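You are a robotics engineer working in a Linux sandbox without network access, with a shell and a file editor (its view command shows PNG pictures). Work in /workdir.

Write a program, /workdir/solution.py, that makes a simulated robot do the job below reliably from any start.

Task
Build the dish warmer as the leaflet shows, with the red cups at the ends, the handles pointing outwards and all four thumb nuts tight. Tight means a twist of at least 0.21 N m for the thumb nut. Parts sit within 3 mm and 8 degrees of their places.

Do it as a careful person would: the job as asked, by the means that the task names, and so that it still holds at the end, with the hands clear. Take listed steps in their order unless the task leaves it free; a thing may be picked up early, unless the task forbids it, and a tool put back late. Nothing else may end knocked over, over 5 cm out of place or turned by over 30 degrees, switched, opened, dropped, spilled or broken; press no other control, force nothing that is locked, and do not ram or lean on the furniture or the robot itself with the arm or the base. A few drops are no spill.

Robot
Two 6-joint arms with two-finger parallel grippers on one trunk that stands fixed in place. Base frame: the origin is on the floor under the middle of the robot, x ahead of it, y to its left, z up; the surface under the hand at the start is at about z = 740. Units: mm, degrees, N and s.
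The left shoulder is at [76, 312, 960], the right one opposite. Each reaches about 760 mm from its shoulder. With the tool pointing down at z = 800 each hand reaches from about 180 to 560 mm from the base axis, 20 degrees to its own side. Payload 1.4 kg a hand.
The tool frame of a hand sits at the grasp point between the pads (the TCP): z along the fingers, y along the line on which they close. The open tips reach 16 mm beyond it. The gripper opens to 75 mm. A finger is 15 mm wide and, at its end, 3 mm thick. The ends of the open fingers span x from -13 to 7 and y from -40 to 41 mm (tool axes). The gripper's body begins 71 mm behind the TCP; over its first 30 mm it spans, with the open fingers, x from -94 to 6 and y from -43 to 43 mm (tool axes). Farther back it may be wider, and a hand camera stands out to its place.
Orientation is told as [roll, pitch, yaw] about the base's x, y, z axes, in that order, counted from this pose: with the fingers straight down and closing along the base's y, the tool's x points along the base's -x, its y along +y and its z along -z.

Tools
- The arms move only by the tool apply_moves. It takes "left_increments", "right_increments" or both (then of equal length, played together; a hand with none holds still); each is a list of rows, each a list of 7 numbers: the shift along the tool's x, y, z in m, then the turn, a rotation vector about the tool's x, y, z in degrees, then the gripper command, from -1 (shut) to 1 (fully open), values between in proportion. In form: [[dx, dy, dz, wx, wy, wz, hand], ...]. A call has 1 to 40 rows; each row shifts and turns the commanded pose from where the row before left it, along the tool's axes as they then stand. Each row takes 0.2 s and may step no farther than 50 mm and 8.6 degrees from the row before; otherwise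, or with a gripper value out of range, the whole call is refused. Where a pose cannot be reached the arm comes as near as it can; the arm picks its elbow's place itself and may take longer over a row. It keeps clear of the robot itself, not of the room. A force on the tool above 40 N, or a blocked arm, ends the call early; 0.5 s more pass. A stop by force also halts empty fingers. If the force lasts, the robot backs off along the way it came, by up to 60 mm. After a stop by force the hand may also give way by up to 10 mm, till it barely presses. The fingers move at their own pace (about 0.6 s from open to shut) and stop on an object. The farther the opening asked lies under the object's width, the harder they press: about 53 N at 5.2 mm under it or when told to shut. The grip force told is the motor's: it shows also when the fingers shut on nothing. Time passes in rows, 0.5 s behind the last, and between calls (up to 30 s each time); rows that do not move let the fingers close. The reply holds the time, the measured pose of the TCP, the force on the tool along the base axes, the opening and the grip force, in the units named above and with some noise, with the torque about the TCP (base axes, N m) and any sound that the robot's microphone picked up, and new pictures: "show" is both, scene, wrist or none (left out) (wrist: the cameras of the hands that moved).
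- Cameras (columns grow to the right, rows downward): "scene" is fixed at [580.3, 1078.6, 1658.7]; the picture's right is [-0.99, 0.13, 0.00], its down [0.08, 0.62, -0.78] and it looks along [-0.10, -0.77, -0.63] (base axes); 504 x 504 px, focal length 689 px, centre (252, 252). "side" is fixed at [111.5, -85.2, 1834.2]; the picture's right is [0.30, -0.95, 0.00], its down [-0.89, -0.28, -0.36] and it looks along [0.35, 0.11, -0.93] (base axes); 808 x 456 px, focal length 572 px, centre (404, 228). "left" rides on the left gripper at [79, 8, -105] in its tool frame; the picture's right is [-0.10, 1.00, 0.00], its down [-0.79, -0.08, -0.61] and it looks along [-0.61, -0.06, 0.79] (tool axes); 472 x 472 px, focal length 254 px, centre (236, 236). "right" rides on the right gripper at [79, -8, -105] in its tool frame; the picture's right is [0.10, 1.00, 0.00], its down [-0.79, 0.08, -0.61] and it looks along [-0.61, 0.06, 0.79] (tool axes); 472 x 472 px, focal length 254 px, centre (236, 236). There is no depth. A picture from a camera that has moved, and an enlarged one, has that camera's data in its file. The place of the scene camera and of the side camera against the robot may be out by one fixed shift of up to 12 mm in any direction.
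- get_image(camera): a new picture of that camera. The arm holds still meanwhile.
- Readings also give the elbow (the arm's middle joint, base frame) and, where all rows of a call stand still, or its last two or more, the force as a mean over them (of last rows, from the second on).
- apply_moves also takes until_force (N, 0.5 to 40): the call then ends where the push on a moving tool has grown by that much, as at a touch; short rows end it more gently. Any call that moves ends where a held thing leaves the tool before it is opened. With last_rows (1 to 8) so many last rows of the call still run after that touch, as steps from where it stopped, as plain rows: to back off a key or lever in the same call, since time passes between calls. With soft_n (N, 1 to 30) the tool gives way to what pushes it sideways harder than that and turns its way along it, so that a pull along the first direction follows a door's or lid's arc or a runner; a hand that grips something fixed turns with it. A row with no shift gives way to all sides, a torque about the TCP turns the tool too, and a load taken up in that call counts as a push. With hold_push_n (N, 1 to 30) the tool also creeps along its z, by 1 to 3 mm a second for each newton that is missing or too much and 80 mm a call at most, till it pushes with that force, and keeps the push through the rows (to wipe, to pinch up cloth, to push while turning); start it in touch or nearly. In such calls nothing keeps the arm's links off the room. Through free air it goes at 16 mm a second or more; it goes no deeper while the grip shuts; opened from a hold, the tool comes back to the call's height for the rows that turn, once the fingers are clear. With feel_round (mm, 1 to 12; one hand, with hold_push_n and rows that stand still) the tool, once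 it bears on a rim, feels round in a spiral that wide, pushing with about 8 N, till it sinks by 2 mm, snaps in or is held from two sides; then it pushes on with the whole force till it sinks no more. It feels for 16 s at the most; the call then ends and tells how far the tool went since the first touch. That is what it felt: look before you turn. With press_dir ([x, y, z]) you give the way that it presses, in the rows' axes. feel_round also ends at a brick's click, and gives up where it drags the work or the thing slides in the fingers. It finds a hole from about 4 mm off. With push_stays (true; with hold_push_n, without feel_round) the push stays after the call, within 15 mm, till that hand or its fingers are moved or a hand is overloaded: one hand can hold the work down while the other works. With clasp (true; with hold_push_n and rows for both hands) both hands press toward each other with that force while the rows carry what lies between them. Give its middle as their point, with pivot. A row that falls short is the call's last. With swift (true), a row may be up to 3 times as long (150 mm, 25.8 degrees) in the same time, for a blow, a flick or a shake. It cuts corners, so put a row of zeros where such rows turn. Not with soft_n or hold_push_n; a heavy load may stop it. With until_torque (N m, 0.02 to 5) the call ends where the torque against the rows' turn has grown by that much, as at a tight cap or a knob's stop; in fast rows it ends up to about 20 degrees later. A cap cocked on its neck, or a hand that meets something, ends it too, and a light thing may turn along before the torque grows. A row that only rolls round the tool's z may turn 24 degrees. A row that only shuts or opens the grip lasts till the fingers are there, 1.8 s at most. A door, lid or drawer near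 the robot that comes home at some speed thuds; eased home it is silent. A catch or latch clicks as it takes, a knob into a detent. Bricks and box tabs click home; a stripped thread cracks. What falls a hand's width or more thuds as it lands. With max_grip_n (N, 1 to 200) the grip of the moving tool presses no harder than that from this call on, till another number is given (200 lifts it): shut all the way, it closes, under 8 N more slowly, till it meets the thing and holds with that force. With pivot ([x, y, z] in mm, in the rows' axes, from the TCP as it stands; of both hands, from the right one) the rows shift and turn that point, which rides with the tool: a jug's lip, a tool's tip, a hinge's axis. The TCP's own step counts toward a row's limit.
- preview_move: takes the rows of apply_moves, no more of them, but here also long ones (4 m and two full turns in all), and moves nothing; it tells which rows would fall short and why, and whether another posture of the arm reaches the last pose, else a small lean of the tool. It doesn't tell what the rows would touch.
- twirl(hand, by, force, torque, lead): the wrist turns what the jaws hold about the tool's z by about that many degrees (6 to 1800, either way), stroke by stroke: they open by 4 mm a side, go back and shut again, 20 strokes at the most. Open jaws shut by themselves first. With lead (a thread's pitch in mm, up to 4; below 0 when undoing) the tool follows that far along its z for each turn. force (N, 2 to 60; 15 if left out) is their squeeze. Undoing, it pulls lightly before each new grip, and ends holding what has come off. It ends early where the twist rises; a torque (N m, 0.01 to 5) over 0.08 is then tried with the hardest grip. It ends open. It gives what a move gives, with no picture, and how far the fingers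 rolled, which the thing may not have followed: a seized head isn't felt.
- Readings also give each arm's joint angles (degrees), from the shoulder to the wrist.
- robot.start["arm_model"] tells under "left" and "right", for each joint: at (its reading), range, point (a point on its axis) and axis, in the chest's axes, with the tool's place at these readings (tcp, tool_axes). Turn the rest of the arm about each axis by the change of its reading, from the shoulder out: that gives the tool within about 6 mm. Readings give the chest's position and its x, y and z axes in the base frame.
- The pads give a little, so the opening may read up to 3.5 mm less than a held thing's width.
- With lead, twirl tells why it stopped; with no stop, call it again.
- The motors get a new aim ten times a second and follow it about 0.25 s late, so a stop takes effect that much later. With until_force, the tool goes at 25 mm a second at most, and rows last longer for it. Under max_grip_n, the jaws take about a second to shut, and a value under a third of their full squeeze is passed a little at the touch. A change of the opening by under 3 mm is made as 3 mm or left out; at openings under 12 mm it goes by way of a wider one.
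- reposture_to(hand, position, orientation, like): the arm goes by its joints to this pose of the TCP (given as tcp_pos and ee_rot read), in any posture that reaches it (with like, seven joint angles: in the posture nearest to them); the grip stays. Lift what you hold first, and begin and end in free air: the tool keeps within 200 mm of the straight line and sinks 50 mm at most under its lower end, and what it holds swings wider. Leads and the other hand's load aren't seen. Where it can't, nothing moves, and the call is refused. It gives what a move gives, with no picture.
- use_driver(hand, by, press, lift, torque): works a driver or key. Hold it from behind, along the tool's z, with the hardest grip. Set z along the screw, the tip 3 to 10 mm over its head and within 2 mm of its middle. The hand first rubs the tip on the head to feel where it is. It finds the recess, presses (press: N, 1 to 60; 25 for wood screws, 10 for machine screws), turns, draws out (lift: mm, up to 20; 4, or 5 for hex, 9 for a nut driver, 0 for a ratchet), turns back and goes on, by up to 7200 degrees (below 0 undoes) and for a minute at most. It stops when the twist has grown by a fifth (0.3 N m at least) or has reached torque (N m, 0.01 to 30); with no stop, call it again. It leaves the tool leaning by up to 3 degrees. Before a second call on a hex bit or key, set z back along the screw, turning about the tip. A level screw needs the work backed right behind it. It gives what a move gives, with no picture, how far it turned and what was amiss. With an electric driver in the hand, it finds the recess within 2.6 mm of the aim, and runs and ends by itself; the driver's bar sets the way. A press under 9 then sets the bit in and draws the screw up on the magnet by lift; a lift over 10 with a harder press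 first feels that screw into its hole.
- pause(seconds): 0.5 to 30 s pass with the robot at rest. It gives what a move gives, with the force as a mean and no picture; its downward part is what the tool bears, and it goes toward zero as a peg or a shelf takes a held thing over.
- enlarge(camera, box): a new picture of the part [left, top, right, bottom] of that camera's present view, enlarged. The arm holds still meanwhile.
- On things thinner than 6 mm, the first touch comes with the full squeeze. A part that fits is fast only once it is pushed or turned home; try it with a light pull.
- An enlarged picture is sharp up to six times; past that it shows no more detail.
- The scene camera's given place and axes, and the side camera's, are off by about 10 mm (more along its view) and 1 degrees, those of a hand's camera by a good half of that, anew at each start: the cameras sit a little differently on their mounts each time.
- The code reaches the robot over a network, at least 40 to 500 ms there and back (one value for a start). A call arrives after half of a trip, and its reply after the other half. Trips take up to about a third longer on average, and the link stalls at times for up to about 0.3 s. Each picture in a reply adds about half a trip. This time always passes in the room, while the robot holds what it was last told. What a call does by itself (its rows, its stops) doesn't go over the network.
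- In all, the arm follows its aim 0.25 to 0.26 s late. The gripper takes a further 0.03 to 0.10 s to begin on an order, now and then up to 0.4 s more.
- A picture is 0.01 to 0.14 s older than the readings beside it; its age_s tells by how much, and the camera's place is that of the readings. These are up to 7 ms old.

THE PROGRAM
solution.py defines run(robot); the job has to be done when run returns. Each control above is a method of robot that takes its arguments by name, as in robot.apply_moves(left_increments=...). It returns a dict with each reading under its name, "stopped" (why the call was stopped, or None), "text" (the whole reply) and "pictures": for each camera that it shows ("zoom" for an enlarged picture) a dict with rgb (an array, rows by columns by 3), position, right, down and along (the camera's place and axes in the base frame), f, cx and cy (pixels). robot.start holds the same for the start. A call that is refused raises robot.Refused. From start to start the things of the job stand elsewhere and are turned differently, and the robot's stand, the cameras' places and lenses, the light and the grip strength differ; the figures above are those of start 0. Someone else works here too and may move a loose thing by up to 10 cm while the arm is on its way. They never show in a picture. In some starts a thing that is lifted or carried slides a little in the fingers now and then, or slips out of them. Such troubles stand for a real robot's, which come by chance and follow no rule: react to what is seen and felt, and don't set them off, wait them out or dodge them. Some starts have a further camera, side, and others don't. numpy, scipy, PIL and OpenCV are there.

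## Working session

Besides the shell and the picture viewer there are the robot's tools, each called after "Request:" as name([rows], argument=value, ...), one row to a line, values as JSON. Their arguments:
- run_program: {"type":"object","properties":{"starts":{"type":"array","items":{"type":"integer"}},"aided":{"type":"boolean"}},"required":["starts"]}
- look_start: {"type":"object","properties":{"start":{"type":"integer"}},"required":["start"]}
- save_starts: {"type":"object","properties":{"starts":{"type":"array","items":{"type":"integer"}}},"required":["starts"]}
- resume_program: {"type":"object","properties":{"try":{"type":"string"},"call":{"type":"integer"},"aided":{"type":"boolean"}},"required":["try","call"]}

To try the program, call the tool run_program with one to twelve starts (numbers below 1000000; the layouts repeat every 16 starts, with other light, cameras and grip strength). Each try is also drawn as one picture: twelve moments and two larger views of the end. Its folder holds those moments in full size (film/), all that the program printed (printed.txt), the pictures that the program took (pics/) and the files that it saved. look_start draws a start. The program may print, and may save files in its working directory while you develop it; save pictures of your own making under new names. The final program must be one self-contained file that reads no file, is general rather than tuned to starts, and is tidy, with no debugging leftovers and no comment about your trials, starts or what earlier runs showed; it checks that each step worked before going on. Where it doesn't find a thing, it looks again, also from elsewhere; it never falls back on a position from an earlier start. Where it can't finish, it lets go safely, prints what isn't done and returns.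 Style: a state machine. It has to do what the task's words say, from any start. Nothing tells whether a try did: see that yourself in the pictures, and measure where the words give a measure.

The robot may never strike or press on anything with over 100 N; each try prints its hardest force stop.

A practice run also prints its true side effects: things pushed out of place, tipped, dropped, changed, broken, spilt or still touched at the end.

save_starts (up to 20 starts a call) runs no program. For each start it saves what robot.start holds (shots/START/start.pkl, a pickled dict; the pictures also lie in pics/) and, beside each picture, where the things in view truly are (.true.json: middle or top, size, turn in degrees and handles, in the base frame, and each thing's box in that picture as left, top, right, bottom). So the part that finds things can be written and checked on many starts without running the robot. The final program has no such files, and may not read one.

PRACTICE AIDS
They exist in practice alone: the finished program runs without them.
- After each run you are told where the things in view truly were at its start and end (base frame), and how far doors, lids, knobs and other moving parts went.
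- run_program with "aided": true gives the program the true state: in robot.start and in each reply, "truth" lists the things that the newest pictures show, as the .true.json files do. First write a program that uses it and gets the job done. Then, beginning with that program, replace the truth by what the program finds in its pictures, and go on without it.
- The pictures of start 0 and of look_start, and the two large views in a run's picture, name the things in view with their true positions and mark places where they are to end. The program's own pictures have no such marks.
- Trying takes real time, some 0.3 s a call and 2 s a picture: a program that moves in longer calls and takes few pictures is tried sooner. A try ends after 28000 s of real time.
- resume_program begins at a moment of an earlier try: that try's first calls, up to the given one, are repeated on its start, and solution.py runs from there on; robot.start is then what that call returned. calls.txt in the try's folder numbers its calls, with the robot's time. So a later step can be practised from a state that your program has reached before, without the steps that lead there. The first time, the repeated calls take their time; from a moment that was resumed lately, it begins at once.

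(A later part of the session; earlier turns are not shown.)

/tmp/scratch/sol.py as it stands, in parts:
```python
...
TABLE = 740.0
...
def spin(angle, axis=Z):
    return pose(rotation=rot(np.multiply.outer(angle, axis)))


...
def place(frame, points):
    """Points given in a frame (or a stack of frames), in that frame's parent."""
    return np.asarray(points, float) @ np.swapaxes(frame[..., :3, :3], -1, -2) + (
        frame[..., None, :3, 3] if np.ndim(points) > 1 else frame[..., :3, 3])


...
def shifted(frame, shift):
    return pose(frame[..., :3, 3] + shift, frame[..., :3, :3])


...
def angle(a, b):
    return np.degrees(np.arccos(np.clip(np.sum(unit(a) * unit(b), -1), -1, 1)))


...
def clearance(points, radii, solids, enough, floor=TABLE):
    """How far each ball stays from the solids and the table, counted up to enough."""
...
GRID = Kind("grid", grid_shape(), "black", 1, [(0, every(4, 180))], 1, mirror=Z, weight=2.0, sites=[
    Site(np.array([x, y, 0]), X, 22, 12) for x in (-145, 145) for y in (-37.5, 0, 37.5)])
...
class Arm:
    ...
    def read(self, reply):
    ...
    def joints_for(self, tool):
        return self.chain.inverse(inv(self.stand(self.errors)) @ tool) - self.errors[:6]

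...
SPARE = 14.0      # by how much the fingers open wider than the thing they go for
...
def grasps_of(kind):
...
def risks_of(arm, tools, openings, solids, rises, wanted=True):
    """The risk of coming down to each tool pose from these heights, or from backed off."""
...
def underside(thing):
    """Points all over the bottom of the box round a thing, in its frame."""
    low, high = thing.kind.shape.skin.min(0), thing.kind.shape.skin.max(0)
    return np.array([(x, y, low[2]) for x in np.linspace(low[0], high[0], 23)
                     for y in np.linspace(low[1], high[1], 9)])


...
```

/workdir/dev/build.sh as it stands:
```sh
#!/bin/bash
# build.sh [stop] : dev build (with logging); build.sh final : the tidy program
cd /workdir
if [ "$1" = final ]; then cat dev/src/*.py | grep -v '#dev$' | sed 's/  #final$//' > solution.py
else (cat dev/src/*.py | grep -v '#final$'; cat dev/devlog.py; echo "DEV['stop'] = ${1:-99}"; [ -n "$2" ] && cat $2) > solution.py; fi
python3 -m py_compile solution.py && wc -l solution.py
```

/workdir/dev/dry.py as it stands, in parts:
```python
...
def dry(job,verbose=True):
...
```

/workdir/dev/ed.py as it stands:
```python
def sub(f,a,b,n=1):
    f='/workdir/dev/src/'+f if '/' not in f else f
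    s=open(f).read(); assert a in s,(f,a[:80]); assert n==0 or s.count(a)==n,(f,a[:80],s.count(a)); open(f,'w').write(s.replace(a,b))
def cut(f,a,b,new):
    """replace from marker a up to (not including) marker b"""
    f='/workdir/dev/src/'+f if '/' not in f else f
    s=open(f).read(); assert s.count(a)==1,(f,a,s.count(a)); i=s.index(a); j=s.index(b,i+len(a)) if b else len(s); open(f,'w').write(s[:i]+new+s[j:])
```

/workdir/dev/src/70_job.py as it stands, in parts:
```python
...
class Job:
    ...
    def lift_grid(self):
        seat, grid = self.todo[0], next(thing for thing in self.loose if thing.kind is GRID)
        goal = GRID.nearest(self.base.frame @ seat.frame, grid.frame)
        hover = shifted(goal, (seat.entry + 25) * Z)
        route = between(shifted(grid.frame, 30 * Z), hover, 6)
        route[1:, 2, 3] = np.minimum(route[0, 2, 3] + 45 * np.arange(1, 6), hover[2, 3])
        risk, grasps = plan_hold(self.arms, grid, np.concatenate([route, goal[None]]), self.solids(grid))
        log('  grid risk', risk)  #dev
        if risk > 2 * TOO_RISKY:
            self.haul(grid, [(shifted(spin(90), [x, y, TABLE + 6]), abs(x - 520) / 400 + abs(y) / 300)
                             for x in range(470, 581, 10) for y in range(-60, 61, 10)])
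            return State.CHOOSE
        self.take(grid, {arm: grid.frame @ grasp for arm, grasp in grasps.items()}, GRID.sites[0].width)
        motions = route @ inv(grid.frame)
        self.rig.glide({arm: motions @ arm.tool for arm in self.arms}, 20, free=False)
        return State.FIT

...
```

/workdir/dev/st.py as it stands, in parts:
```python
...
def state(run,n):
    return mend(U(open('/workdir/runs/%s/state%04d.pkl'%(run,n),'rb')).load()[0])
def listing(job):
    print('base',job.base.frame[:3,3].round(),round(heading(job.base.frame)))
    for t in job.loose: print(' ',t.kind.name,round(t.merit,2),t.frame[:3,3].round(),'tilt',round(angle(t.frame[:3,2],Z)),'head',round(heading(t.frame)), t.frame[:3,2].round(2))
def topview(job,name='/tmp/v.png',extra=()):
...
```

```bash
cd /workdir; cat dev/src/33_kinds.py dev/devlog.py; cat > /tmp/t7.py <<'E'
exec(open('/workdir/dev/st.py').read())
job=state('036_start39',64); listing(job); topview(job)
E
python3 /tmp/t7.py
```

```text
# ---------------------------------------------------------------- kinds of things and their seats

@dataclass
class Site:
    """Two opposite faces that the fingers can hold: their middle, normal, distance and height."""
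    point: np.ndarray
    axis: np.ndarray
    width: float
    height: float


@dataclass(eq=False)
class Kind:
    name: str
    shape: Shape
    colour: str
    count: int
    rests: list                  # how it may rest: a tilt about its x, and headings worth trying
    lean: float                  # how far it may lean beyond that
    sites: tuple = ()
    round: bool = False
    mirror: np.ndarray = None    # an axis about which half a turn changes nothing
    weight: float = 0.0
    stands: tuple = (0,)         # the tilts at which it may be set down

    def on_table(self, frame):
        return shifted(frame, (TABLE - place(frame, self.shape.skin)[:, 2].min()) * Z)

    def righted(self, frame):
        """The pose into which it rocks back if it is set down leaning."""
        if angle(frame[:3, 2], Z) < 45:
            frame = pose(frame[:3, 3], rot(swing(frame[:3, 2], Z)) @ frame[:3, :3])
        return self.on_table(frame)

    def resting(self):
        """Its resting poses over the origin of the table."""
        for tilt, headings in self.rests:
            yield from spin(np.array(headings, float)) @ self.on_table(spin(tilt, X))

    def alike(self, frame):
        """The poses in which it looks as in this one."""
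        frames = frame[None]
        if self.round:
            frames = frame @ spin(np.degrees(np.arctan2(frame[2, 1], frame[2, 0])) + every(15))
        if self.mirror is not None:
            frames = np.concatenate([frames, frames @ spin(180, self.mirror)])
        return frames

    def nearest(self, goal, frame):
        """Of the poses in which it looks as in the goal, the one least turned from the frame."""
        goals = [goal] if self.mirror is None else [goal, goal @ spin(180, self.mirror)]
        if self.round:
            goals = [pose(g[:3, 3], rot(swing(frame[:3, 2], g[:3, 2])) @ frame[:3, :3]) for g in goals]
        return min(goals, key=lambda g: np.linalg.norm(gap(frame, g)[3:]))


def every(step, end=360):
    return np.arange(0.0, end, step)


UPRIGHT = (0, [0])
BASE = Kind("base", base_shape(), "green", 1, [(0, every(6))], 0.5, weight=22.0, sites=[
    Site(rod + 86 * Z, axis, 8, 0) for rod in RODS for axis in disc(1, 0, 18)[:9]])
RED_CUP, BLUE_CUP = (
    Kind(colour + " cup", round_shape(23.5, 20, (20.6, 0)), colour, 2, [UPRIGHT], 8,
         [Site(ORIGIN, Y, 47, 20)], round=True) for colour in ("red", "blue"))
LIGHT = Kind("tea light", round_shape(19, 16), "white", 4, [UPRIGHT], 8,
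             [Site(ORIGIN, Y, 38, 16)], round=True)
SNUFFER = Kind("snuffer", snuffer_shape(), "brass", 1, [UPRIGHT, (90, every(24))], 8,
               [Site(-6 * Z, Y, 24, 12)], round=True, stands=(0, 20, 90))
PILLAR = Kind("pillar", round_shape(10, 55, (4.5, 4.5)), "white", 4, [UPRIGHT, (90, every(15, 180))],
              5, [Site(ORIGIN, Y, 20, 55), Site(ORIGIN, Z, 55, 0)], round=True, mirror=Y, stands=(0, 90))
GRID = Kind("grid", grid_shape(), "black", 1, [(0, every(4, 180))], 1, mirror=Z, weight=2.0, sites=[
    Site(np.array([x, y, 0]), X, 22, 12) for x in (-145, 145) for y in (-37.5, 0, 37.5)])
HANDLE = Kind("handle", handle_shape(), "brown", 2, [(0, every(9))], 4, [
    Site(ORIGIN, X, 22, 10), Site(np.array([44.2, 0, 3]), X, 15.5, 16),
    Site(np.array([24, 32, 0]), Y, 10, 10), Site(np.array([24, -32, 0]), Y, 10, 10)])
NUT = Kind("thumb nut", nut_shape(), "brass", 4, [UPRIGHT, (40, every(45))], 8,
           [Site(2.5 * Z, Y, 27.6, 9)], round=True)
BOARDS = [Kind("board", board_shape(length, pegs), "pale", 1, [(0, every(4, 33) - 16)], 0.5)
          for length, pegs in ((280, [(69, y, 0) for y in (-105, -35, 35, 105)]), (240, [(11, -96, 0)]))]
PARTS = [RED_CUP, BLUE_CUP, LIGHT, SNUFFER, PILLAR, GRID, HANDLE, NUT]


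@dataclass(eq=False)
class Seat:
    """The place of a part on the base."""
    kind: Kind
    frame: np.ndarray
    entry: float         # how far over its seat the part first meets what takes it
    drop: float = 1.0    # how far over its seat it may be let go
    lean: float = 6.0    # how far it may lean till the nuts press it down
    thread: float = 0.0  # how far it has to be screwed down

    def holds(self, thing, base):
        step = gap(self.kind.nearest(base.frame @ self.frame, thing.frame), thing.frame)
        return (np.linalg.norm(step[:2]) < 3 and -3 < step[2] < 3 + self.thread + self.lean / 12
                and np.linalg.norm(step[3:]) < self.lean)


def seats():
    """All the seats, in the order of the leaflet."""
    pillar_top = PLATE + 55
    grid_top, handle_top = pillar_top + 12, pillar_top + 22
    cups = zip((RED_CUP, BLUE_CUP, BLUE_CUP, RED_CUP), RINGS)
    return (
        [Seat(kind, pose(ring + (PLATE + 10) * Z), 4, 0) for kind, ring in cups]
        + [Seat(LIGHT, pose(ring + (PLATE + 20) * Z), 8, 1) for ring in RINGS]
        + [Seat(SNUFFER, pose(PEG + (PLATE + 12) * Z), 14, 2)]
        + [Seat(PILLAR, pose(rod + (PLATE + 27.5) * Z), ROD_TOP - PLATE, 2) for rod in RODS]
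        + [Seat(GRID, pose((pillar_top + 6) * Z), ROD_TOP - pillar_top)]
        + [Seat(HANDLE, spin(turn) @ pose((145, 0, grid_top + 5)), ROD_TOP - grid_top, 2, lean=13)
           for turn in (0, 180)]
        + [Seat(NUT, pose(rod + (handle_top + 7) * Z), ROD_TOP - handle_top, 6, thread=8)
           for rod in RODS])

# ---- dev only: logging, pictures, checkpoints
import pickle, time, sys, os, types
np.set_printoptions(precision=2, suppress=True, linewidth=250)
LOG = open('log.txt', 'w', buffering=1); SHOTS = open('shots.pkl', 'wb'); TEXT = open('text.txt', 'w', buffering=1); DEV = dict(calls=0, shots=0, time=0)
def log(*a): print(*['%.2f' % x if isinstance(x, float) else x for x in a], file=LOG)
def keep(view, **k):
    return dict(rgb=cv2.imencode('.png', view.rgb)[1], f=view.f, cx=view.centre[0] + .5, cy=view.centre[1] + .5, camera=view.camera, screens=view.screens, **k)
def shot(view, kind=None, frame=None, screens=NOTHING, tag=''):
    pickle.dump(keep(view, kind=kind and kind.name, frame=frame, more=screens.astype(np.float32), tag=tag, call=DEV['calls']), SHOTS); SHOTS.flush(); DEV['shots'] += 1
    return '#%d' % (DEV['shots'] - 1)
def called(rig, name, arguments, reply):
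    DEV['calls'] += 1; DEV['time'] = reply.get('time', DEV['time'])
    if 'left_tcp_pos' in reply: rig.last = {k: v for k, v in reply.items() if k not in ('pictures', 'truth')}
    rest = [l for l in reply['text'].split('\n') if not l.startswith(('left_', 'right_', 'chest', 'time'))]
    if name not in ('enlarge', 'get_image'): TEXT.write('%d %s %s\n' % (DEV['calls'], name, rest))
    if name == 'twirl' or reply.get('stopped'): log('    !!', name, reply.get('stopped'), '|', ' '.join(l for l in reply['text'].split('\n') if not l.startswith(('left_', 'right_', 'chest', 'time')))[:400])
    for k in reply:
        if 'sound' in k or 'heard' in k: log('    !! sound', k, reply[k])
ALLKINDS = lambda: [BASE] + PARTS + BOARDS
class P(pickle.Pickler):
    def persistent_id(self, o):
        if isinstance(o, Kind): return 'K%d' % ALLKINDS().index(o)
        if isinstance(o, type) and globals().get(o.__name__) is o and o.__module__ == __name__: return 'C' + o.__name__
        if o is DEV.get('robot'): return 'R'
        if o is DEV['robot'].Refused: return 'X'
        if isinstance(o, State): return 'S' + o.name
    def reducer_override(self, o):
        if not isinstance(o, type) and type(o).__module__ == __name__ and hasattr(o, '__dict__') and not callable(o):
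            return object.__new__, (type(o),), {k: v for k, v in o.__dict__.items() if k not in ('views',)}
        return NotImplemented
class U(pickle.Unpickler):
    def persistent_load(self, p):
        return ALLKINDS()[int(p[1:])] if p[0] == 'K' else globals()[p[1:]] if p[0] == 'C' else State[p[1:]] if p[0] == 'S' else DEV['robot'].Refused if p == 'X' else DEV['robot']
def checkpoint(job, state):
    DEV['robot'] = job.rig.robot
    log('==', state.name, 'call', DEV['calls'], 't', DEV['time'], 'cpu', time.process_time())
    if state.name in ('CHOOSE', 'FIT', 'TIGHTEN', 'SURVEY'):
        with open('state%04d.pkl' % DEV['calls'], 'wb') as f: P(f).dump((job, state, DEV['calls']))
def resumed(robot):
    DEV['robot'] = robot
    if robot.start.get('time', 0) > 0.5:
        job, state, DEV['calls'] = U(open(open('/workdir/dev/resume.txt').read().strip(), 'rb')).load()
        mend(job)
        for a in job.arms: a.posture = list(robot.start[a.hand + '_joint angles']) if a.hand + '_joint angles' in robot.start else getattr(a, 'posture', None)
        return job, state
    return Job(robot), State.CALIBRATE
MOVES = open('moves.pkl', 'wb')
def record(arm, before, path, free):
    pickle.dump(dict(hand=arm.hand, before=before, path=path, free=free, way=arm.way, command=arm.command, joints=arm.joints, sag=arm.sag(arm.joints), call=DEV['calls']), MOVES); MOVES.flush()
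def mend(job):
    for a in job.arms: a.__dict__.setdefault('mishaps', [])
    for k in ('lost', 'origin'): job.__dict__.setdefault(k, None)
    job.__dict__.setdefault('onward', State.CHOOSE); job.__dict__.setdefault('relays', 0)
    for a in job.arms:
        c = a.chain
        if c.axes[5] @ c.tool[:3, 2] < 0:
            c.axes[5] *= -1; c.zero[5] *= -1
            for n in ('joints', 'command', 'errors'): v = getattr(a, n).copy(); v[5] *= -1; setattr(a, n, v)
        c.stretched = c.inverse(shifted(c.tool, 2000 * X))[2]
    job.troubles = Setback, DEV['robot'].Refused
    fresh = seats(); job.todo = fresh[len(fresh) - len(job.todo):]; job.filled = fresh[:len(job.filled)]
    return job
base [ 490. -152.  740.] -89
  snuffer 0.84 [ 505. -446.  760.] tilt 0 head 0 [-0.  0.  1.]
  tea light 0.84 [466. 275. 756.] tilt 0 head 0 [ 0. -0.  1.]
  thumb nut 0.82 [ 517. -550.  755.] tilt 0 head 0 [ 0. -0.  1.]
  thumb nut 0.82 [ 447. -376.  755.] tilt 0 head 0 [ 0. -0.  1.]
  thumb nut 0.82 [ 429. -535.  755.] tilt 0 head 0 [ 0. -0.  1.]
  red cup 0.79 [451. 131. 753.] tilt 0 head 0 [-0. -0.  1.]
  tea light 0.79 [530. 292. 756.] tilt 0 head 0 [0. 0. 1.]
  tea light 0.79 [537.  83. 756.] tilt 0 head 0 [ 0. -0.  1.]
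  pillar 0.78 [573. 262. 776.] tilt 0 head 0 [ 0. -0.  1.]
  pillar 0.77 [642. 198. 768.] tilt 0 head 0 [-0. -0.  1.]
  blue cup 0.76 [448. 340. 750.] tilt 13 head 1 [-0.    0.23  0.97]
  board 0.76 [519. 186. 748.] tilt 0 head 0 [-0.  0.  1.]
  red cup 0.75 [361. 209. 750.] tilt 0 head 0 [-0.  0.  1.]
  handle 0.74 [ 610. -537.  754.] tilt 9 head 16 [0.15 0.   0.99]
  pillar 0.74 [509. 203. 776.] tilt 0 head 0 [ 0. -0.  1.]
  thumb nut 0.73 [ 448. -436.  755.] tilt 0 head 0 [-0.  0.  1.]
  blue cup 0.72 [377. 103. 750.] tilt 0 head 0 [ 0. -0.  1.]
  tea light 0.72 [530. 151. 756.] tilt 0 head 0 [ 0. -0.  1.]
  handle 0.72 [ 554. -366.  753.] tilt 0 head -90 [-0.  0.  1.]
  pillar 0.71 [634. 116. 768.] tilt 0 head 0 [ 0. -0.  1.]
  grid 0.64 [ 644. -151.  746.] tilt 0 head 91 [-0.  0.  1.]
  board 0.61 [ 522. -467.  748.] tilt 0 head 0 [-0.  0.  1.]
```

View /tmp/v.png

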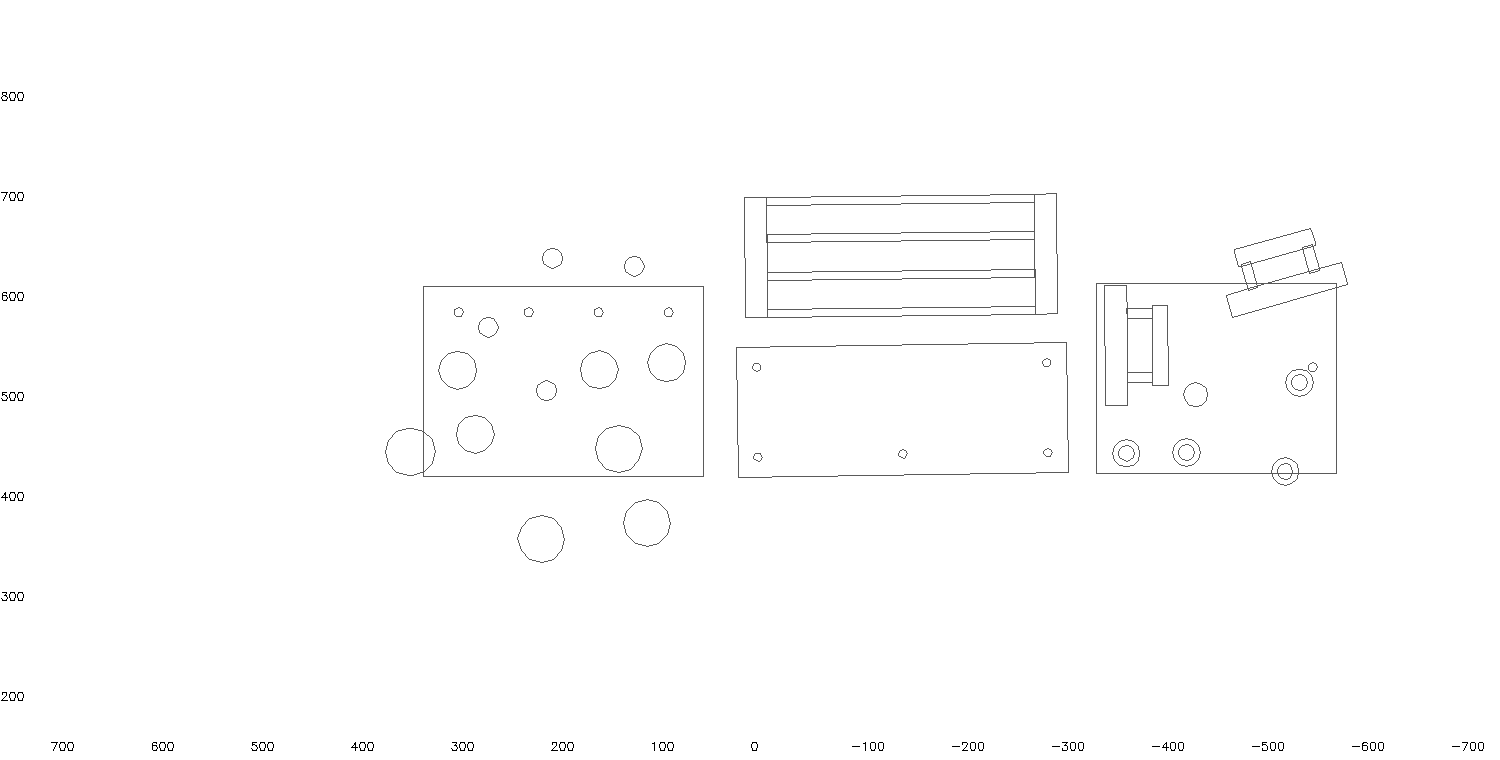

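```bash
cd /workdir; cat > /tmp/t7.py <<'E'
exec(open('/workdir/dev/dry.py').read().split("if __name__")[0])
job=state('036_start39',64)
ok,out=dry(job); print(ok,out)
grid=job.lost; job.loose.append(grid); listing(job); topview(job)
solids=job.solids(grid); grasps=grasps_of(GRID)
for arm in job.arms:
    for rises in [(0,),(0,9),(0,9,24),(0,9,24,None)]:
        r=risks_of(arm, grid.frame @ grasps.frames, grasps.widths + SPARE, np.concatenate([solids, grid.solids]), rises) + grasps.risks
        print(arm.hand,rises,[round(np.where(grasps.sites==k,r,np.inf).min(),2) for k in range(6)])
    T=grid.frame @ grasps.frames
    room=arm.room(arm.joints_for(T)); lean=angle(T[:,:3,2],-Z)
    print([ (round(np.where((grasps.sites==k)&(lean<56),room,-99).max(),1)) for k in range(6)])
goals=[(shifted(spin(90), [x, y, TABLE + 6]), abs(x - 520) / 400 + abs(y) / 300) for x in range(470, 581, 10) for y in range(-60, 61, 10)]
points=underside(grid)
def room(frames): return clearance(place(frames, points), 0, solids, 40, -np.inf).min(-1)
G=np.array([g for g,_ in goals]); print(room(shifted(G,4*Z)).reshape(12,13).round())
E
python3 /tmp/t7.py
```

```text
False ['blue cup l 0.01 8/8 relay', 'HAUL base x2 0.23 (340,0,-90) h40', 'grid inf', 'SETBACK the grid cannot be moved (array([ 644., -151.,  746.]), array([-0.,  0.,  1.]))']
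base [340.   0. 740.] -90
  thumb nut 0.82 [ 517. -550.  755.] tilt 0 head 0 [ 0. -0.  1.]
  thumb nut 0.82 [ 447. -376.  755.] tilt 0 head 0 [ 0. -0.  1.]
  thumb nut 0.82 [ 429. -535.  755.] tilt 0 head 0 [ 0. -0.  1.]
  board 0.76 [519. 186. 748.] tilt 0 head 0 [-0.  0.  1.]
  handle 0.74 [ 610. -537.  754.] tilt 9 head 16 [0.15 0.   0.99]
  thumb nut 0.73 [ 448. -436.  755.] tilt 0 head 0 [-0.  0.  1.]
  handle 0.72 [ 554. -366.  753.] tilt 0 head -90 [-0.  0.  1.]
  board 0.61 [ 522. -467.  748.] tilt 0 head 0 [-0.  0.  1.]
  grid 0.64 [ 644. -151.  746.] tilt 0 head 91 [-0.  0.  1.]
left (0,) [np.float64(inf), np.float64(inf), np.float64(inf), np.float64(inf), np.float64(0.24), np.float64(0.18)]
left (0, 9) [np.float64(inf), np.float64(inf), np.float64(inf), np.float64(inf), np.float64(0.33), np.float64(0.2)]
left (0, 9, 24) [np.float64(inf), np.float64(inf), np.float64(inf), np.float64(inf), np.float64(0.42), np.float64(0.21)]
left (0, 9, 24, None) [np.float64(inf), np.float64(inf), np.float64(inf), np.float64(inf), np.float64(0.45), np.float64(0.22)]
[np.float64(-2.1), np.float64(-2.1), np.float64(-2.1), np.float64(-2.1), np.float64(8.4), np.float64(14.0)]
right (0,) [np.float64(0.16), np.float64(0.13), np.float64(0.11), np.float64(inf), np.float64(0.2), np.float64(0.17)]
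right (0, 9) [np.float64(0.19), np.float64(0.15), np.float64(0.14), np.float64(inf), np.float64(0.25), np.float64(0.2)]
right (0, 9, 24) [np.float64(0.2), np.float64(0.16), np.float64(0.14), np.float64(inf), np.float64(0.28), np.float64(0.2)]
right (0, 9, 24, None) [np.float64(0.2), np.float64(0.17), np.float64(0.14), np.float64(inf), np.float64(0.3), np.float64(0.21)]
[np.float64(17.9), np.float64(22.5), np.float64(26.6), np.float64(1.1), np.float64(10.2), np.float64(15.5)]
[[-4. -4. -4. -4. -4. -4. -4. -4. -4. -4. -4. -4. -4.]
 [-4. -4. -4. -4. -4. -4. -4. -4. -4. -4. -4. -4. -4.]
 [-4. -4. -4. -4. -4. -4. -4. -4. -4. -4. -4. -4. -4.]
 [-4. -4. -4. -4. -4. -4. -4. -4. -4. -4. -4. -4. -4.]
 [-4. -4. -4. -4. -4. -4. -4. -4. -4. -4. -4. -4. -4.]
 [-4. -4. -4. -4. -4. -4. -4. -4. -4. -4. -4. -4. -4.]
 [-4. -4. -4. -4. -4. -4. -4. -4. -4. -4. -4. -4. -4.]
 [-4. -4. -4. -4. -4. -4. -4. -4. -4. -4. -4. -4. -4.]
 [-4. -4. -4. -4. -4. -4. -4. -4. -4. -4. -4. -4. -4.]
 [-4. -4. -4. -4. -4. -4. -4. -4. -4. -4. -4. -4. -4.]
 [-4. -4. -4. -4. -4. -4. -4. -4. -4. -4. -4. -4. -4.]
 [-4. -4. -4. -4. -4. -4. -4. -4. -4. -4. -4. -4. -4.]]
```

```bash
cd /workdir; python3 - <<'E'
exec(open('dev/ed.py').read())
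sub('70_job',"for x in range(470, 581, 10) for y in range(-60, 61, 10)])","for x in range(470, 581, 10) for y in range(-200, 201, 10)])")
E
python3 dev/dry.py 036_start39:64 036_start37 036_start42 036_start43 036_start40 2>&1 | cut -c1-400; ls runs | tail -20
```

```text
036_start39 L7 FAIL 6s blue cup l 0.01 8/8 relay; HAUL base x2 0.23 (340,0,-90) h40; grid inf; SETBACK the grid cannot be moved (array([ 644., -151.,  746.]), array([-0.,  0.,  1.]))
036_start37 L5 OK 11s HAUL base x2 0.20 (350,0,90) h8; tea light l 0.27 30/30; tea light l 0.27 30/30; tea light l 0.27 30/30; tea light l 0.27 30/30; pillar l 0.43 45/0 relay; grid inf; HAUL grid x2 0.99 (597,-2,90) h8; grid 0.40; handle r 0.46 23/22 relay; handle r 0.29 23/23; handle r 0.86 39/45 relay
036_start42 L10 OK 7s HAUL base x2 0.12 (350,0,-90) h8; grid inf; HAUL grid x2 0.55 (571,-8,88) h8; grid 0.32; handle r 0.28 30/30
036_start43 L11 OK 31s HAUL base x2 0.14 (350,-20,-90) h8; tea light l 0.26 22/22; tea light l 0.35 38/38; snuffer r 0.56 15/15 relay; snuffer r 0.45 45/25 relay; pillar l 0.59 15/15 relay; grid inf; HAUL grid x2 0.86 (575,-60,89) h8; grid 0.34
036_start40 L8 FAIL 0s HAUL base x2 0.14 (350,0,-90) h8; SETBACK no red cup is in sight (array([362.,  90., 764.]), array([0., 0., 1.]))
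025_start21
026_start21
027_start13
027_start14
028_start14
028_start15
029_start15
030_start15
031_start15
031_start19
032_start19
033_start19
034_start19
035_start19
036_start37
036_start38
036_start39
036_start40
036_start42
036_start43Traceback (most recent call last):
  File "<stdin>", line 2, in <module>
  File "<string>", line 3, in sub
FileNotFoundError: [Errno 2] No such file or directory: '/workdir/dev/src/70_job'
```

```bash
cd /workdir; cat dev/ed.py; python3 - <<'E'
exec(open('dev/ed.py').read())
sub('70_job.py',"for x in range(470, 581, 10) for y in range(-60, 61, 10)])","for x in range(470, 581, 10) for y in range(-200, 201, 10)])")
E
python3 dev/dry.py 036_start39:64 036_start37 036_start42 036_start43 2>&1 | cut -c1-400; ls runs/ | head -80 | tr '\n' ' '; cat runs/036_start40/log.txt | tail -30 | cut -c1-200
```

```text
def sub(f,a,b,n=1):
    f='/workdir/dev/src/'+f if '/' not in f else f
    s=open(f).read(); assert a in s,(f,a[:80]); assert n==0 or s.count(a)==n,(f,a[:80],s.count(a)); open(f,'w').write(s.replace(a,b))
def cut(f,a,b,new):
    """replace from marker a up to (not including) marker b"""
    f='/workdir/dev/src/'+f if '/' not in f else f
    s=open(f).read(); assert s.count(a)==1,(f,a,s.count(a)); i=s.index(a); j=s.index(b,i+len(a)) if b else len(s); open(f,'w').write(s[:i]+new+s[j:])
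036_start39 L7 OK 9s blue cup l 0.01 8/8 relay; HAUL base x2 0.23 (340,0,-90) h40; grid inf; HAUL grid x2 0.73 (570,-144,90) h8; grid 0.45; handle r 0.87 36/45 relay; handle r 0.36 30/30
036_start37 L5 OK 11s HAUL base x2 0.20 (350,0,90) h8; tea light l 0.27 30/30; tea light l 0.27 30/30; tea light l 0.27 30/30; tea light l 0.27 30/30; pillar l 0.43 45/0 relay; grid inf; HAUL grid x2 0.99 (597,-2,90) h8; grid 0.40; handle r 0.46 23/22 relay; handle r 0.29 23/23; handle r 0.86 39/45 relay
036_start42 L10 OK 7s HAUL base x2 0.12 (350,0,-90) h8; grid inf; HAUL grid x2 0.55 (571,-8,88) h8; grid 0.32; handle r 0.28 30/30
036_start43 L11 OK 32s HAUL base x2 0.14 (350,-20,-90) h8; tea light l 0.26 22/22; tea light l 0.35 38/38; snuffer r 0.56 15/15 relay; snuffer r 0.45 45/25 relay; pillar l 0.59 15/15 relay; grid inf; HAUL grid x2 0.86 (575,-60,89) h8; grid 0.34
002_start0 003_start0 003_start17 003_start34 003_start51 004_start0 004_start12 004_start3 004_start9 005_start0 005_start3 006_start0 006_start3 007_start3 008_start3 009_start3 010_start17 010_start18 010_start19 010_start20 010_start21 010_start22 010_start23 010_start24 010_start25 010_start26 010_start27 010_start28 011_start17 011_start21 012_start21 013_start21 014_start0 015_start21 016_start21 017_start21 018_start21 019_start21 020_start21 021_start21 022_start21 023_start21 024_start0 024_start17 024_start21 025_start21 026_start21 027_start13 027_start14 028_start14 028_start15 029_start15 030_start15 031_start15 031_start19 032_start19 033_start19 034_start19 035_start19 036_start37 036_start38 036_start39 036_start40 036_start42 036_start43     right 6 free miss [-3.6   2.5  -0.   -0.1   0.3   0.37] lead [-0.11  1.63 -1.89 -0.86 -0.97  0.85] F [-8.0, 1.1, -1.8] w 0.00
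    right 6 free miss [ 3.4   0.5   3.3  -0.31 -0.05 -0.2 ] lead [-0.79 -1.42  1.93  0.12  0.62 -1.55] F [3.5, -1.7, 3.5] w 0.00
    left 2 free miss [-2.1  -1.95 -1.48 -0.31  0.86 -0.4 ] lead [-0.49  0.83 -1.44  0.32  0.68 -0.96] F [-4.7, -4.4, -2.6] w 0.00
    left 6 free miss [-2.39  0.08  1.   -0.33  0.15 -0.19] lead [ 0.42  1.45 -1.4  -1.04 -0.45 -1.05] F [-8.1, -0.9, -1.9] w 0.00
== CHOOSE call 678 t 1140.30 cpu 249.86
  plan snuffer right 0.99 relay [ 606. -582.  761.] lean 38/38 put [463.  68. 760.]
== PICK call 678 t 1140.30 cpu 251.30
    left 6 free miss [ 3.38  0.69  2.47  0.28 -0.18  0.04] lead [-0.54 -1.5   1.79  0.39  0.72  1.14] F [4.1, 1.0, 2.0] w 0.00
    right 10 free miss [ 1.08 -1.06 -2.1  -0.11  0.19 -0.16] lead [-0.28  0.5   0.02 -1.17 -1.13 -0.88] F [-9.4, 7.1, -0.6] w 38.10
    track snuffer sup 0.32 seen 1.00 [-14.19 -17.04  -1.68  -1.66   1.27  -0.05] #359
SETBACK the snuffer is not where it was
== RECOVER call 681 t 1155.30 cpu 251.54
    right 7 touch miss [ 2.9  -0.37 11.43 -0.79 -1.22  0.06] lead [-0.37 -1.34 -0.44  0.77 -0.89 -0.87] F [-2.4, 2.0, -2.8] w 46.10
== CHOOSE call 686 t 1161.40 cpu 251.55
== SEARCH call 686 t 1161.40 cpu 251.55
    right 12 free miss [-0.39 -0.26 -3.24  0.23  0.53  0.14] lead [ 0.38 -1.59  0.71 -0.91  1.19 -0.71] F [6.7, -1.7, -1.5] w 0.00
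  searched snuffer [(np.float64(0.55), array([ 591., -580.,  754.]), 85)]
    right 4 free miss [ 5.14  3.46 -0.03  0.48 -0.27  0.15] lead [-0.04  0.04  1.05 -0.22  1.29  0.48] F [-11.1, -2.7, -2.5] w 0.00
  searched snuffer [(np.float64(0.71), array([ 580., -570.,  769.]), 3)]
== CHOOSE call 690 t 1167.20 cpu 251.91
  plan snuffer right 0.35 direct [ 580. -570.  769.] lean 22/23 put [305.   2. 776.]
== PICK call 690 t 1167.20 cpu 252.33
    right 5 free miss [ 9.27 -8.27 13.64 -1.36 -3.01 -0.65] lead [ 0.16 -0.79  5.42 -0.49 -1.34 -0.98] F [-4.8, 1.2, 2.9] w 38.10
SETBACK an arm has not got where it was sent
== RECOVER call 691 t 1170.00 cpu 252.34
    !! apply_moves stopped in row 6 (right hand): the force on the tool passed its limit at 40 N (the readings are from after the stop); the commanded pose is now the measured one | right joints allow
SETBACK stopped in row 6 (right hand): the force on the tool passed its limit at 40 N (the readings are from after the stop); the commanded pose is now the measured one
== GIVE_UP call 695 t 1174.20 cpu 252.35
    !! apply_moves stopped in row 1 (right hand): the force on the tool passed its limit at 40 N (the readings are from after the stop); the commanded pose is now the measured one | right joints allow
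    right 15 free miss [-1.8   1.7   6.1  -0.56 -2.64  0.3 ] lead [ 0.1   1.85 -0.33  1.49 -0.04  1.42] F [3.8, -1.3, 1.9] w 53.90
```

```bash
cd /workdir; grep -E "SETBACK|CRASH|plan |haul|grid risk|searched|found|!!" runs/036_start40/log.txt | cut -c1-220
```

```text
SETBACK an arm has not got where it was sent
  haul 0.13 [350.   0. 740.] -90.00 height 8.00
SETBACK no red cup is in sight
  searched red cup [(np.float64(0.65), array([374., 191., 750.]), 1), (np.float64(0.55), array([373., 171., 771.]), 3)]
  searched red cup [(np.float64(0.7), array([375., 189., 751.]), 2)]
  plan red cup left 0.02 direct [375. 189. 750.] lean 0/0 put [359.  94. 778.]
SETBACK no blue cup is in sight
  searched blue cup []
  searched blue cup []
  searched blue cup [(np.float64(0.71), array([450., 168., 755.]), 1), (np.float64(0.63), array([503., 375., 754.]), 2)]
  plan blue cup left 0.01 direct [450. 168. 750.] lean 0/0 put [363.  33. 778.]
SETBACK no blue cup is in sight
  searched blue cup [(np.float64(0.6), array([337.,  57., 769.]), 6)]
  searched blue cup [(np.float64(0.63), array([334.,  56., 768.]), 3)]
  searched blue cup [(np.float64(0.59), array([699., -45., 835.]), 3)]
  searched blue cup [(np.float64(0.59), array([699., -45., 835.]), 3)]
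  found board 0.70 [537. 251. 748.] tilt 0 head -15
  found board 0.54 [341. 605. 748.] tilt 0 head -1
  found tea light 0.83 [539. 212. 756.] tilt 0 head 0
  found tea light 0.83 [521. 144. 756.] tilt 0 head 0
  found pillar 0.82 [612. 244. 776.] tilt 0 head 0
  found tea light 0.80 [577. 348. 756.] tilt 0 head 0
  found pillar 0.80 [610. 304. 776.] tilt 0 head 1
  found tea light 0.80 [557. 281. 756.] tilt 0 head 0
  found blue cup 0.78 [506. 370. 758.] tilt 0 head 0
  found red cup 0.77 [408. 226. 750.] tilt 0 head -0
  found pillar 0.76 [631. 335. 776.] tilt 0 head 0
  found snuffer 0.74 [ 608. -583.  760.] tilt 0 head 2
  found thumb nut 0.71 [ 550. -597.  753.] tilt 8 head 1
  found thumb nut 0.70 [ 474. -370.  747.] tilt 0 head -0
  found thumb nut 0.67 [ 488. -521.  753.] tilt 7 head 1
  found handle 0.62 [ 595. -477.  753.] tilt 8 head -82
  found handle 0.58 [ 572. -381.  747.] tilt 5 head -84
  found pillar 0.54 [683.  68. 750.] tilt 90 head 93
  found thumb nut 0.53 [ 457. -450.  754.] tilt 0 head 0
  found board 0.54 [341. 605. 748.] tilt 0 head -1
  found pillar 0.79 [611. 244. 776.] tilt 0 head 0
  found handle 0.67 [ 572. -380.  750.] tilt 5 head -85
  found thumb nut 0.64 [ 537. -592.  756.] tilt 6 head 0
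  found handle 0.57 [ 608. -475.  746.] tilt 4 head -89
  found handle 0.55 [ 608. -475.  746.] tilt 4 head -89
  plan blue cup left 0.02 direct [506. 370. 758.] lean 0/0 put [363. -28. 778.]
  plan red cup left 0.04 direct [408. 226. 750.] lean 0/0 put [365. -88. 778.]
  plan tea light left 0.15 direct [539. 212. 756.] lean 0/0 put [362.  91. 793.]
  plan tea light left 0.15 direct [521. 144. 756.] lean 0/0 put [362.  32. 793.]
  plan tea light left 0.17 direct [557. 281. 756.] lean 0/0 put [363. -28. 793.]
  plan tea light left 0.24 direct [577. 348. 756.] lean 8/8 put [365. -87. 793.]
  plan snuffer right 0.21 direct [ 608. -583.  760.] lean 38/37 put [304.  -8. 775.]
SETBACK the snuffer is not where it was
  searched snuffer [(np.float64(0.57), array([ 590., -577.,  763.]), 4)]
  searched snuffer [(np.float64(0.59), array([ 576., -569.,  760.]), 3)]
  searched snuffer []
  searched snuffer []
  found board 0.54 [343. 605. 748.] tilt 0 head -1
  found snuffer 0.73 [ 607. -582.  760.] tilt 0 head 1
  found handle 0.66 [ 595. -476.  753.] tilt 8 head -82
  found board 0.54 [343. 605. 748.] tilt 0 head -1
  plan snuffer right 0.41 direct [ 607. -582.  760.] lean 38/37 put [309.  -8. 777.]
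SETBACK the snuffer is not where it was
  searched snuffer [(np.float64(0.7), array([ 580., -568.,  762.]), 3)]
  searched snuffer []
  searched snuffer []
  searched snuffer []
  found board 0.54 [345. 606. 748.] tilt 0 head -1
  found snuffer 0.73 [ 606. -581.  761.] tilt 0 head 2
  found board 0.53 [345. 606. 748.] tilt 0 head -1
  found grid 0.54 [ 656. -167.  755.] tilt 4 head 97
  plan snuffer right 0.58 relay [ 606. -581.  761.] lean 38/38 put [ 476. -261.  760.]
SETBACK the snuffer is not where it was
  searched snuffer [(np.float64(0.58), array([ 593., -579.,  761.]), 5)]
  searched snuffer [(np.float64(0.57), array([ 578., -572.,  761.]), 2)]
  searched snuffer []
  searched snuffer []
  found board 0.55 [344. 606. 748.] tilt 0 head -1
  found snuffer 0.73 [ 608. -582.  760.] tilt 0 head 2
  found board 0.54 [344. 606. 748.] tilt 0 head -1
  plan snuffer right 0.74 relay [ 608. -582.  760.] lean 38/38 put [ 476. -156.  760.]
SETBACK the snuffer is not where it was
  searched snuffer [(np.float64(0.62), array([ 584., -581.,  756.]), 4)]
  searched snuffer []
  searched snuffer []
  searched snuffer []
  found board 0.54 [344. 605. 748.] tilt 0 head -1
  found snuffer 0.73 [ 607. -581.  761.] tilt 0 head 1
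  found board 0.54 [344. 605. 748.] tilt 0 head -1
  found grid 0.52 [ 656. -168.  755.] tilt 4 head 97
  plan snuffer right 0.77 relay [ 607. -581.  761.] lean 45/45 put [480. -83. 759.]
SETBACK the snuffer is not where it was
  searched snuffer [(np.float64(0.68), array([ 576., -570.,  766.]), 2)]
  searched snuffer []
  searched snuffer [(np.float64(0.53), array([ 575., -571.,  770.]), 2)]
  searched snuffer []
  found board 0.54 [342. 604. 748.] tilt 0 head -1
  found snuffer 0.73 [ 608. -582.  760.] tilt 0 head 1
  found board 0.54 [342. 604. 748.] tilt 0 head -1
  found grid 0.53 [ 657. -167.  754.] tilt 4 head 97
  plan snuffer right 0.95 relay [ 608. -582.  760.] lean 38/38 put [ 478. -248.  760.]
SETBACK the snuffer is not where it was
  searched snuffer []
  searched snuffer [(np.float64(0.54), array([ 572., -571.,  765.]), 2)]
  searched snuffer [(np.float64(0.56), array([ 574., -580.,  750.]), 8)]
  searched snuffer [(np.float64(0.6), array([ 573., -582.,  751.]), 7)]
  found board 0.55 [342. 604. 748.] tilt 0 head -1
  found snuffer 0.73 [ 606. -582.  761.] tilt 0 head 1
  found board 0.54 [342. 604. 748.] tilt 0 head -1
  plan snuffer right 0.99 relay [ 606. -582.  761.] lean 38/38 put [463.  68. 760.]
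SETBACK the snuffer is not where it was
  searched snuffer [(np.float64(0.55), array([ 591., -580.,  754.]), 85)]
  searched snuffer [(np.float64(0.71), array([ 580., -570.,  769.]), 3)]
  plan snuffer right 0.35 direct [ 580. -570.  769.] lean 22/23 put [305.   2. 776.]
SETBACK an arm has not got where it was sent
    !! apply_moves stopped in row 6 (right hand): the force on the tool passed its limit at 40 N (the readings are from after the stop); the commanded pose is now the measured one | right joints allow a turn about the to
SETBACK stopped in row 6 (right hand): the force on the tool passed its limit at 40 N (the readings are from after the stop); the commanded pose is now the measured one
    !! apply_moves stopped in row 1 (right hand): the force on the tool passed its limit at 40 N (the readings are from after the stop); the commanded pose is now the measured one | right joints allow a turn about the to
```

```bash
cd /workdir; dev/build.sh 0
```

```text
2421 solution.py
```

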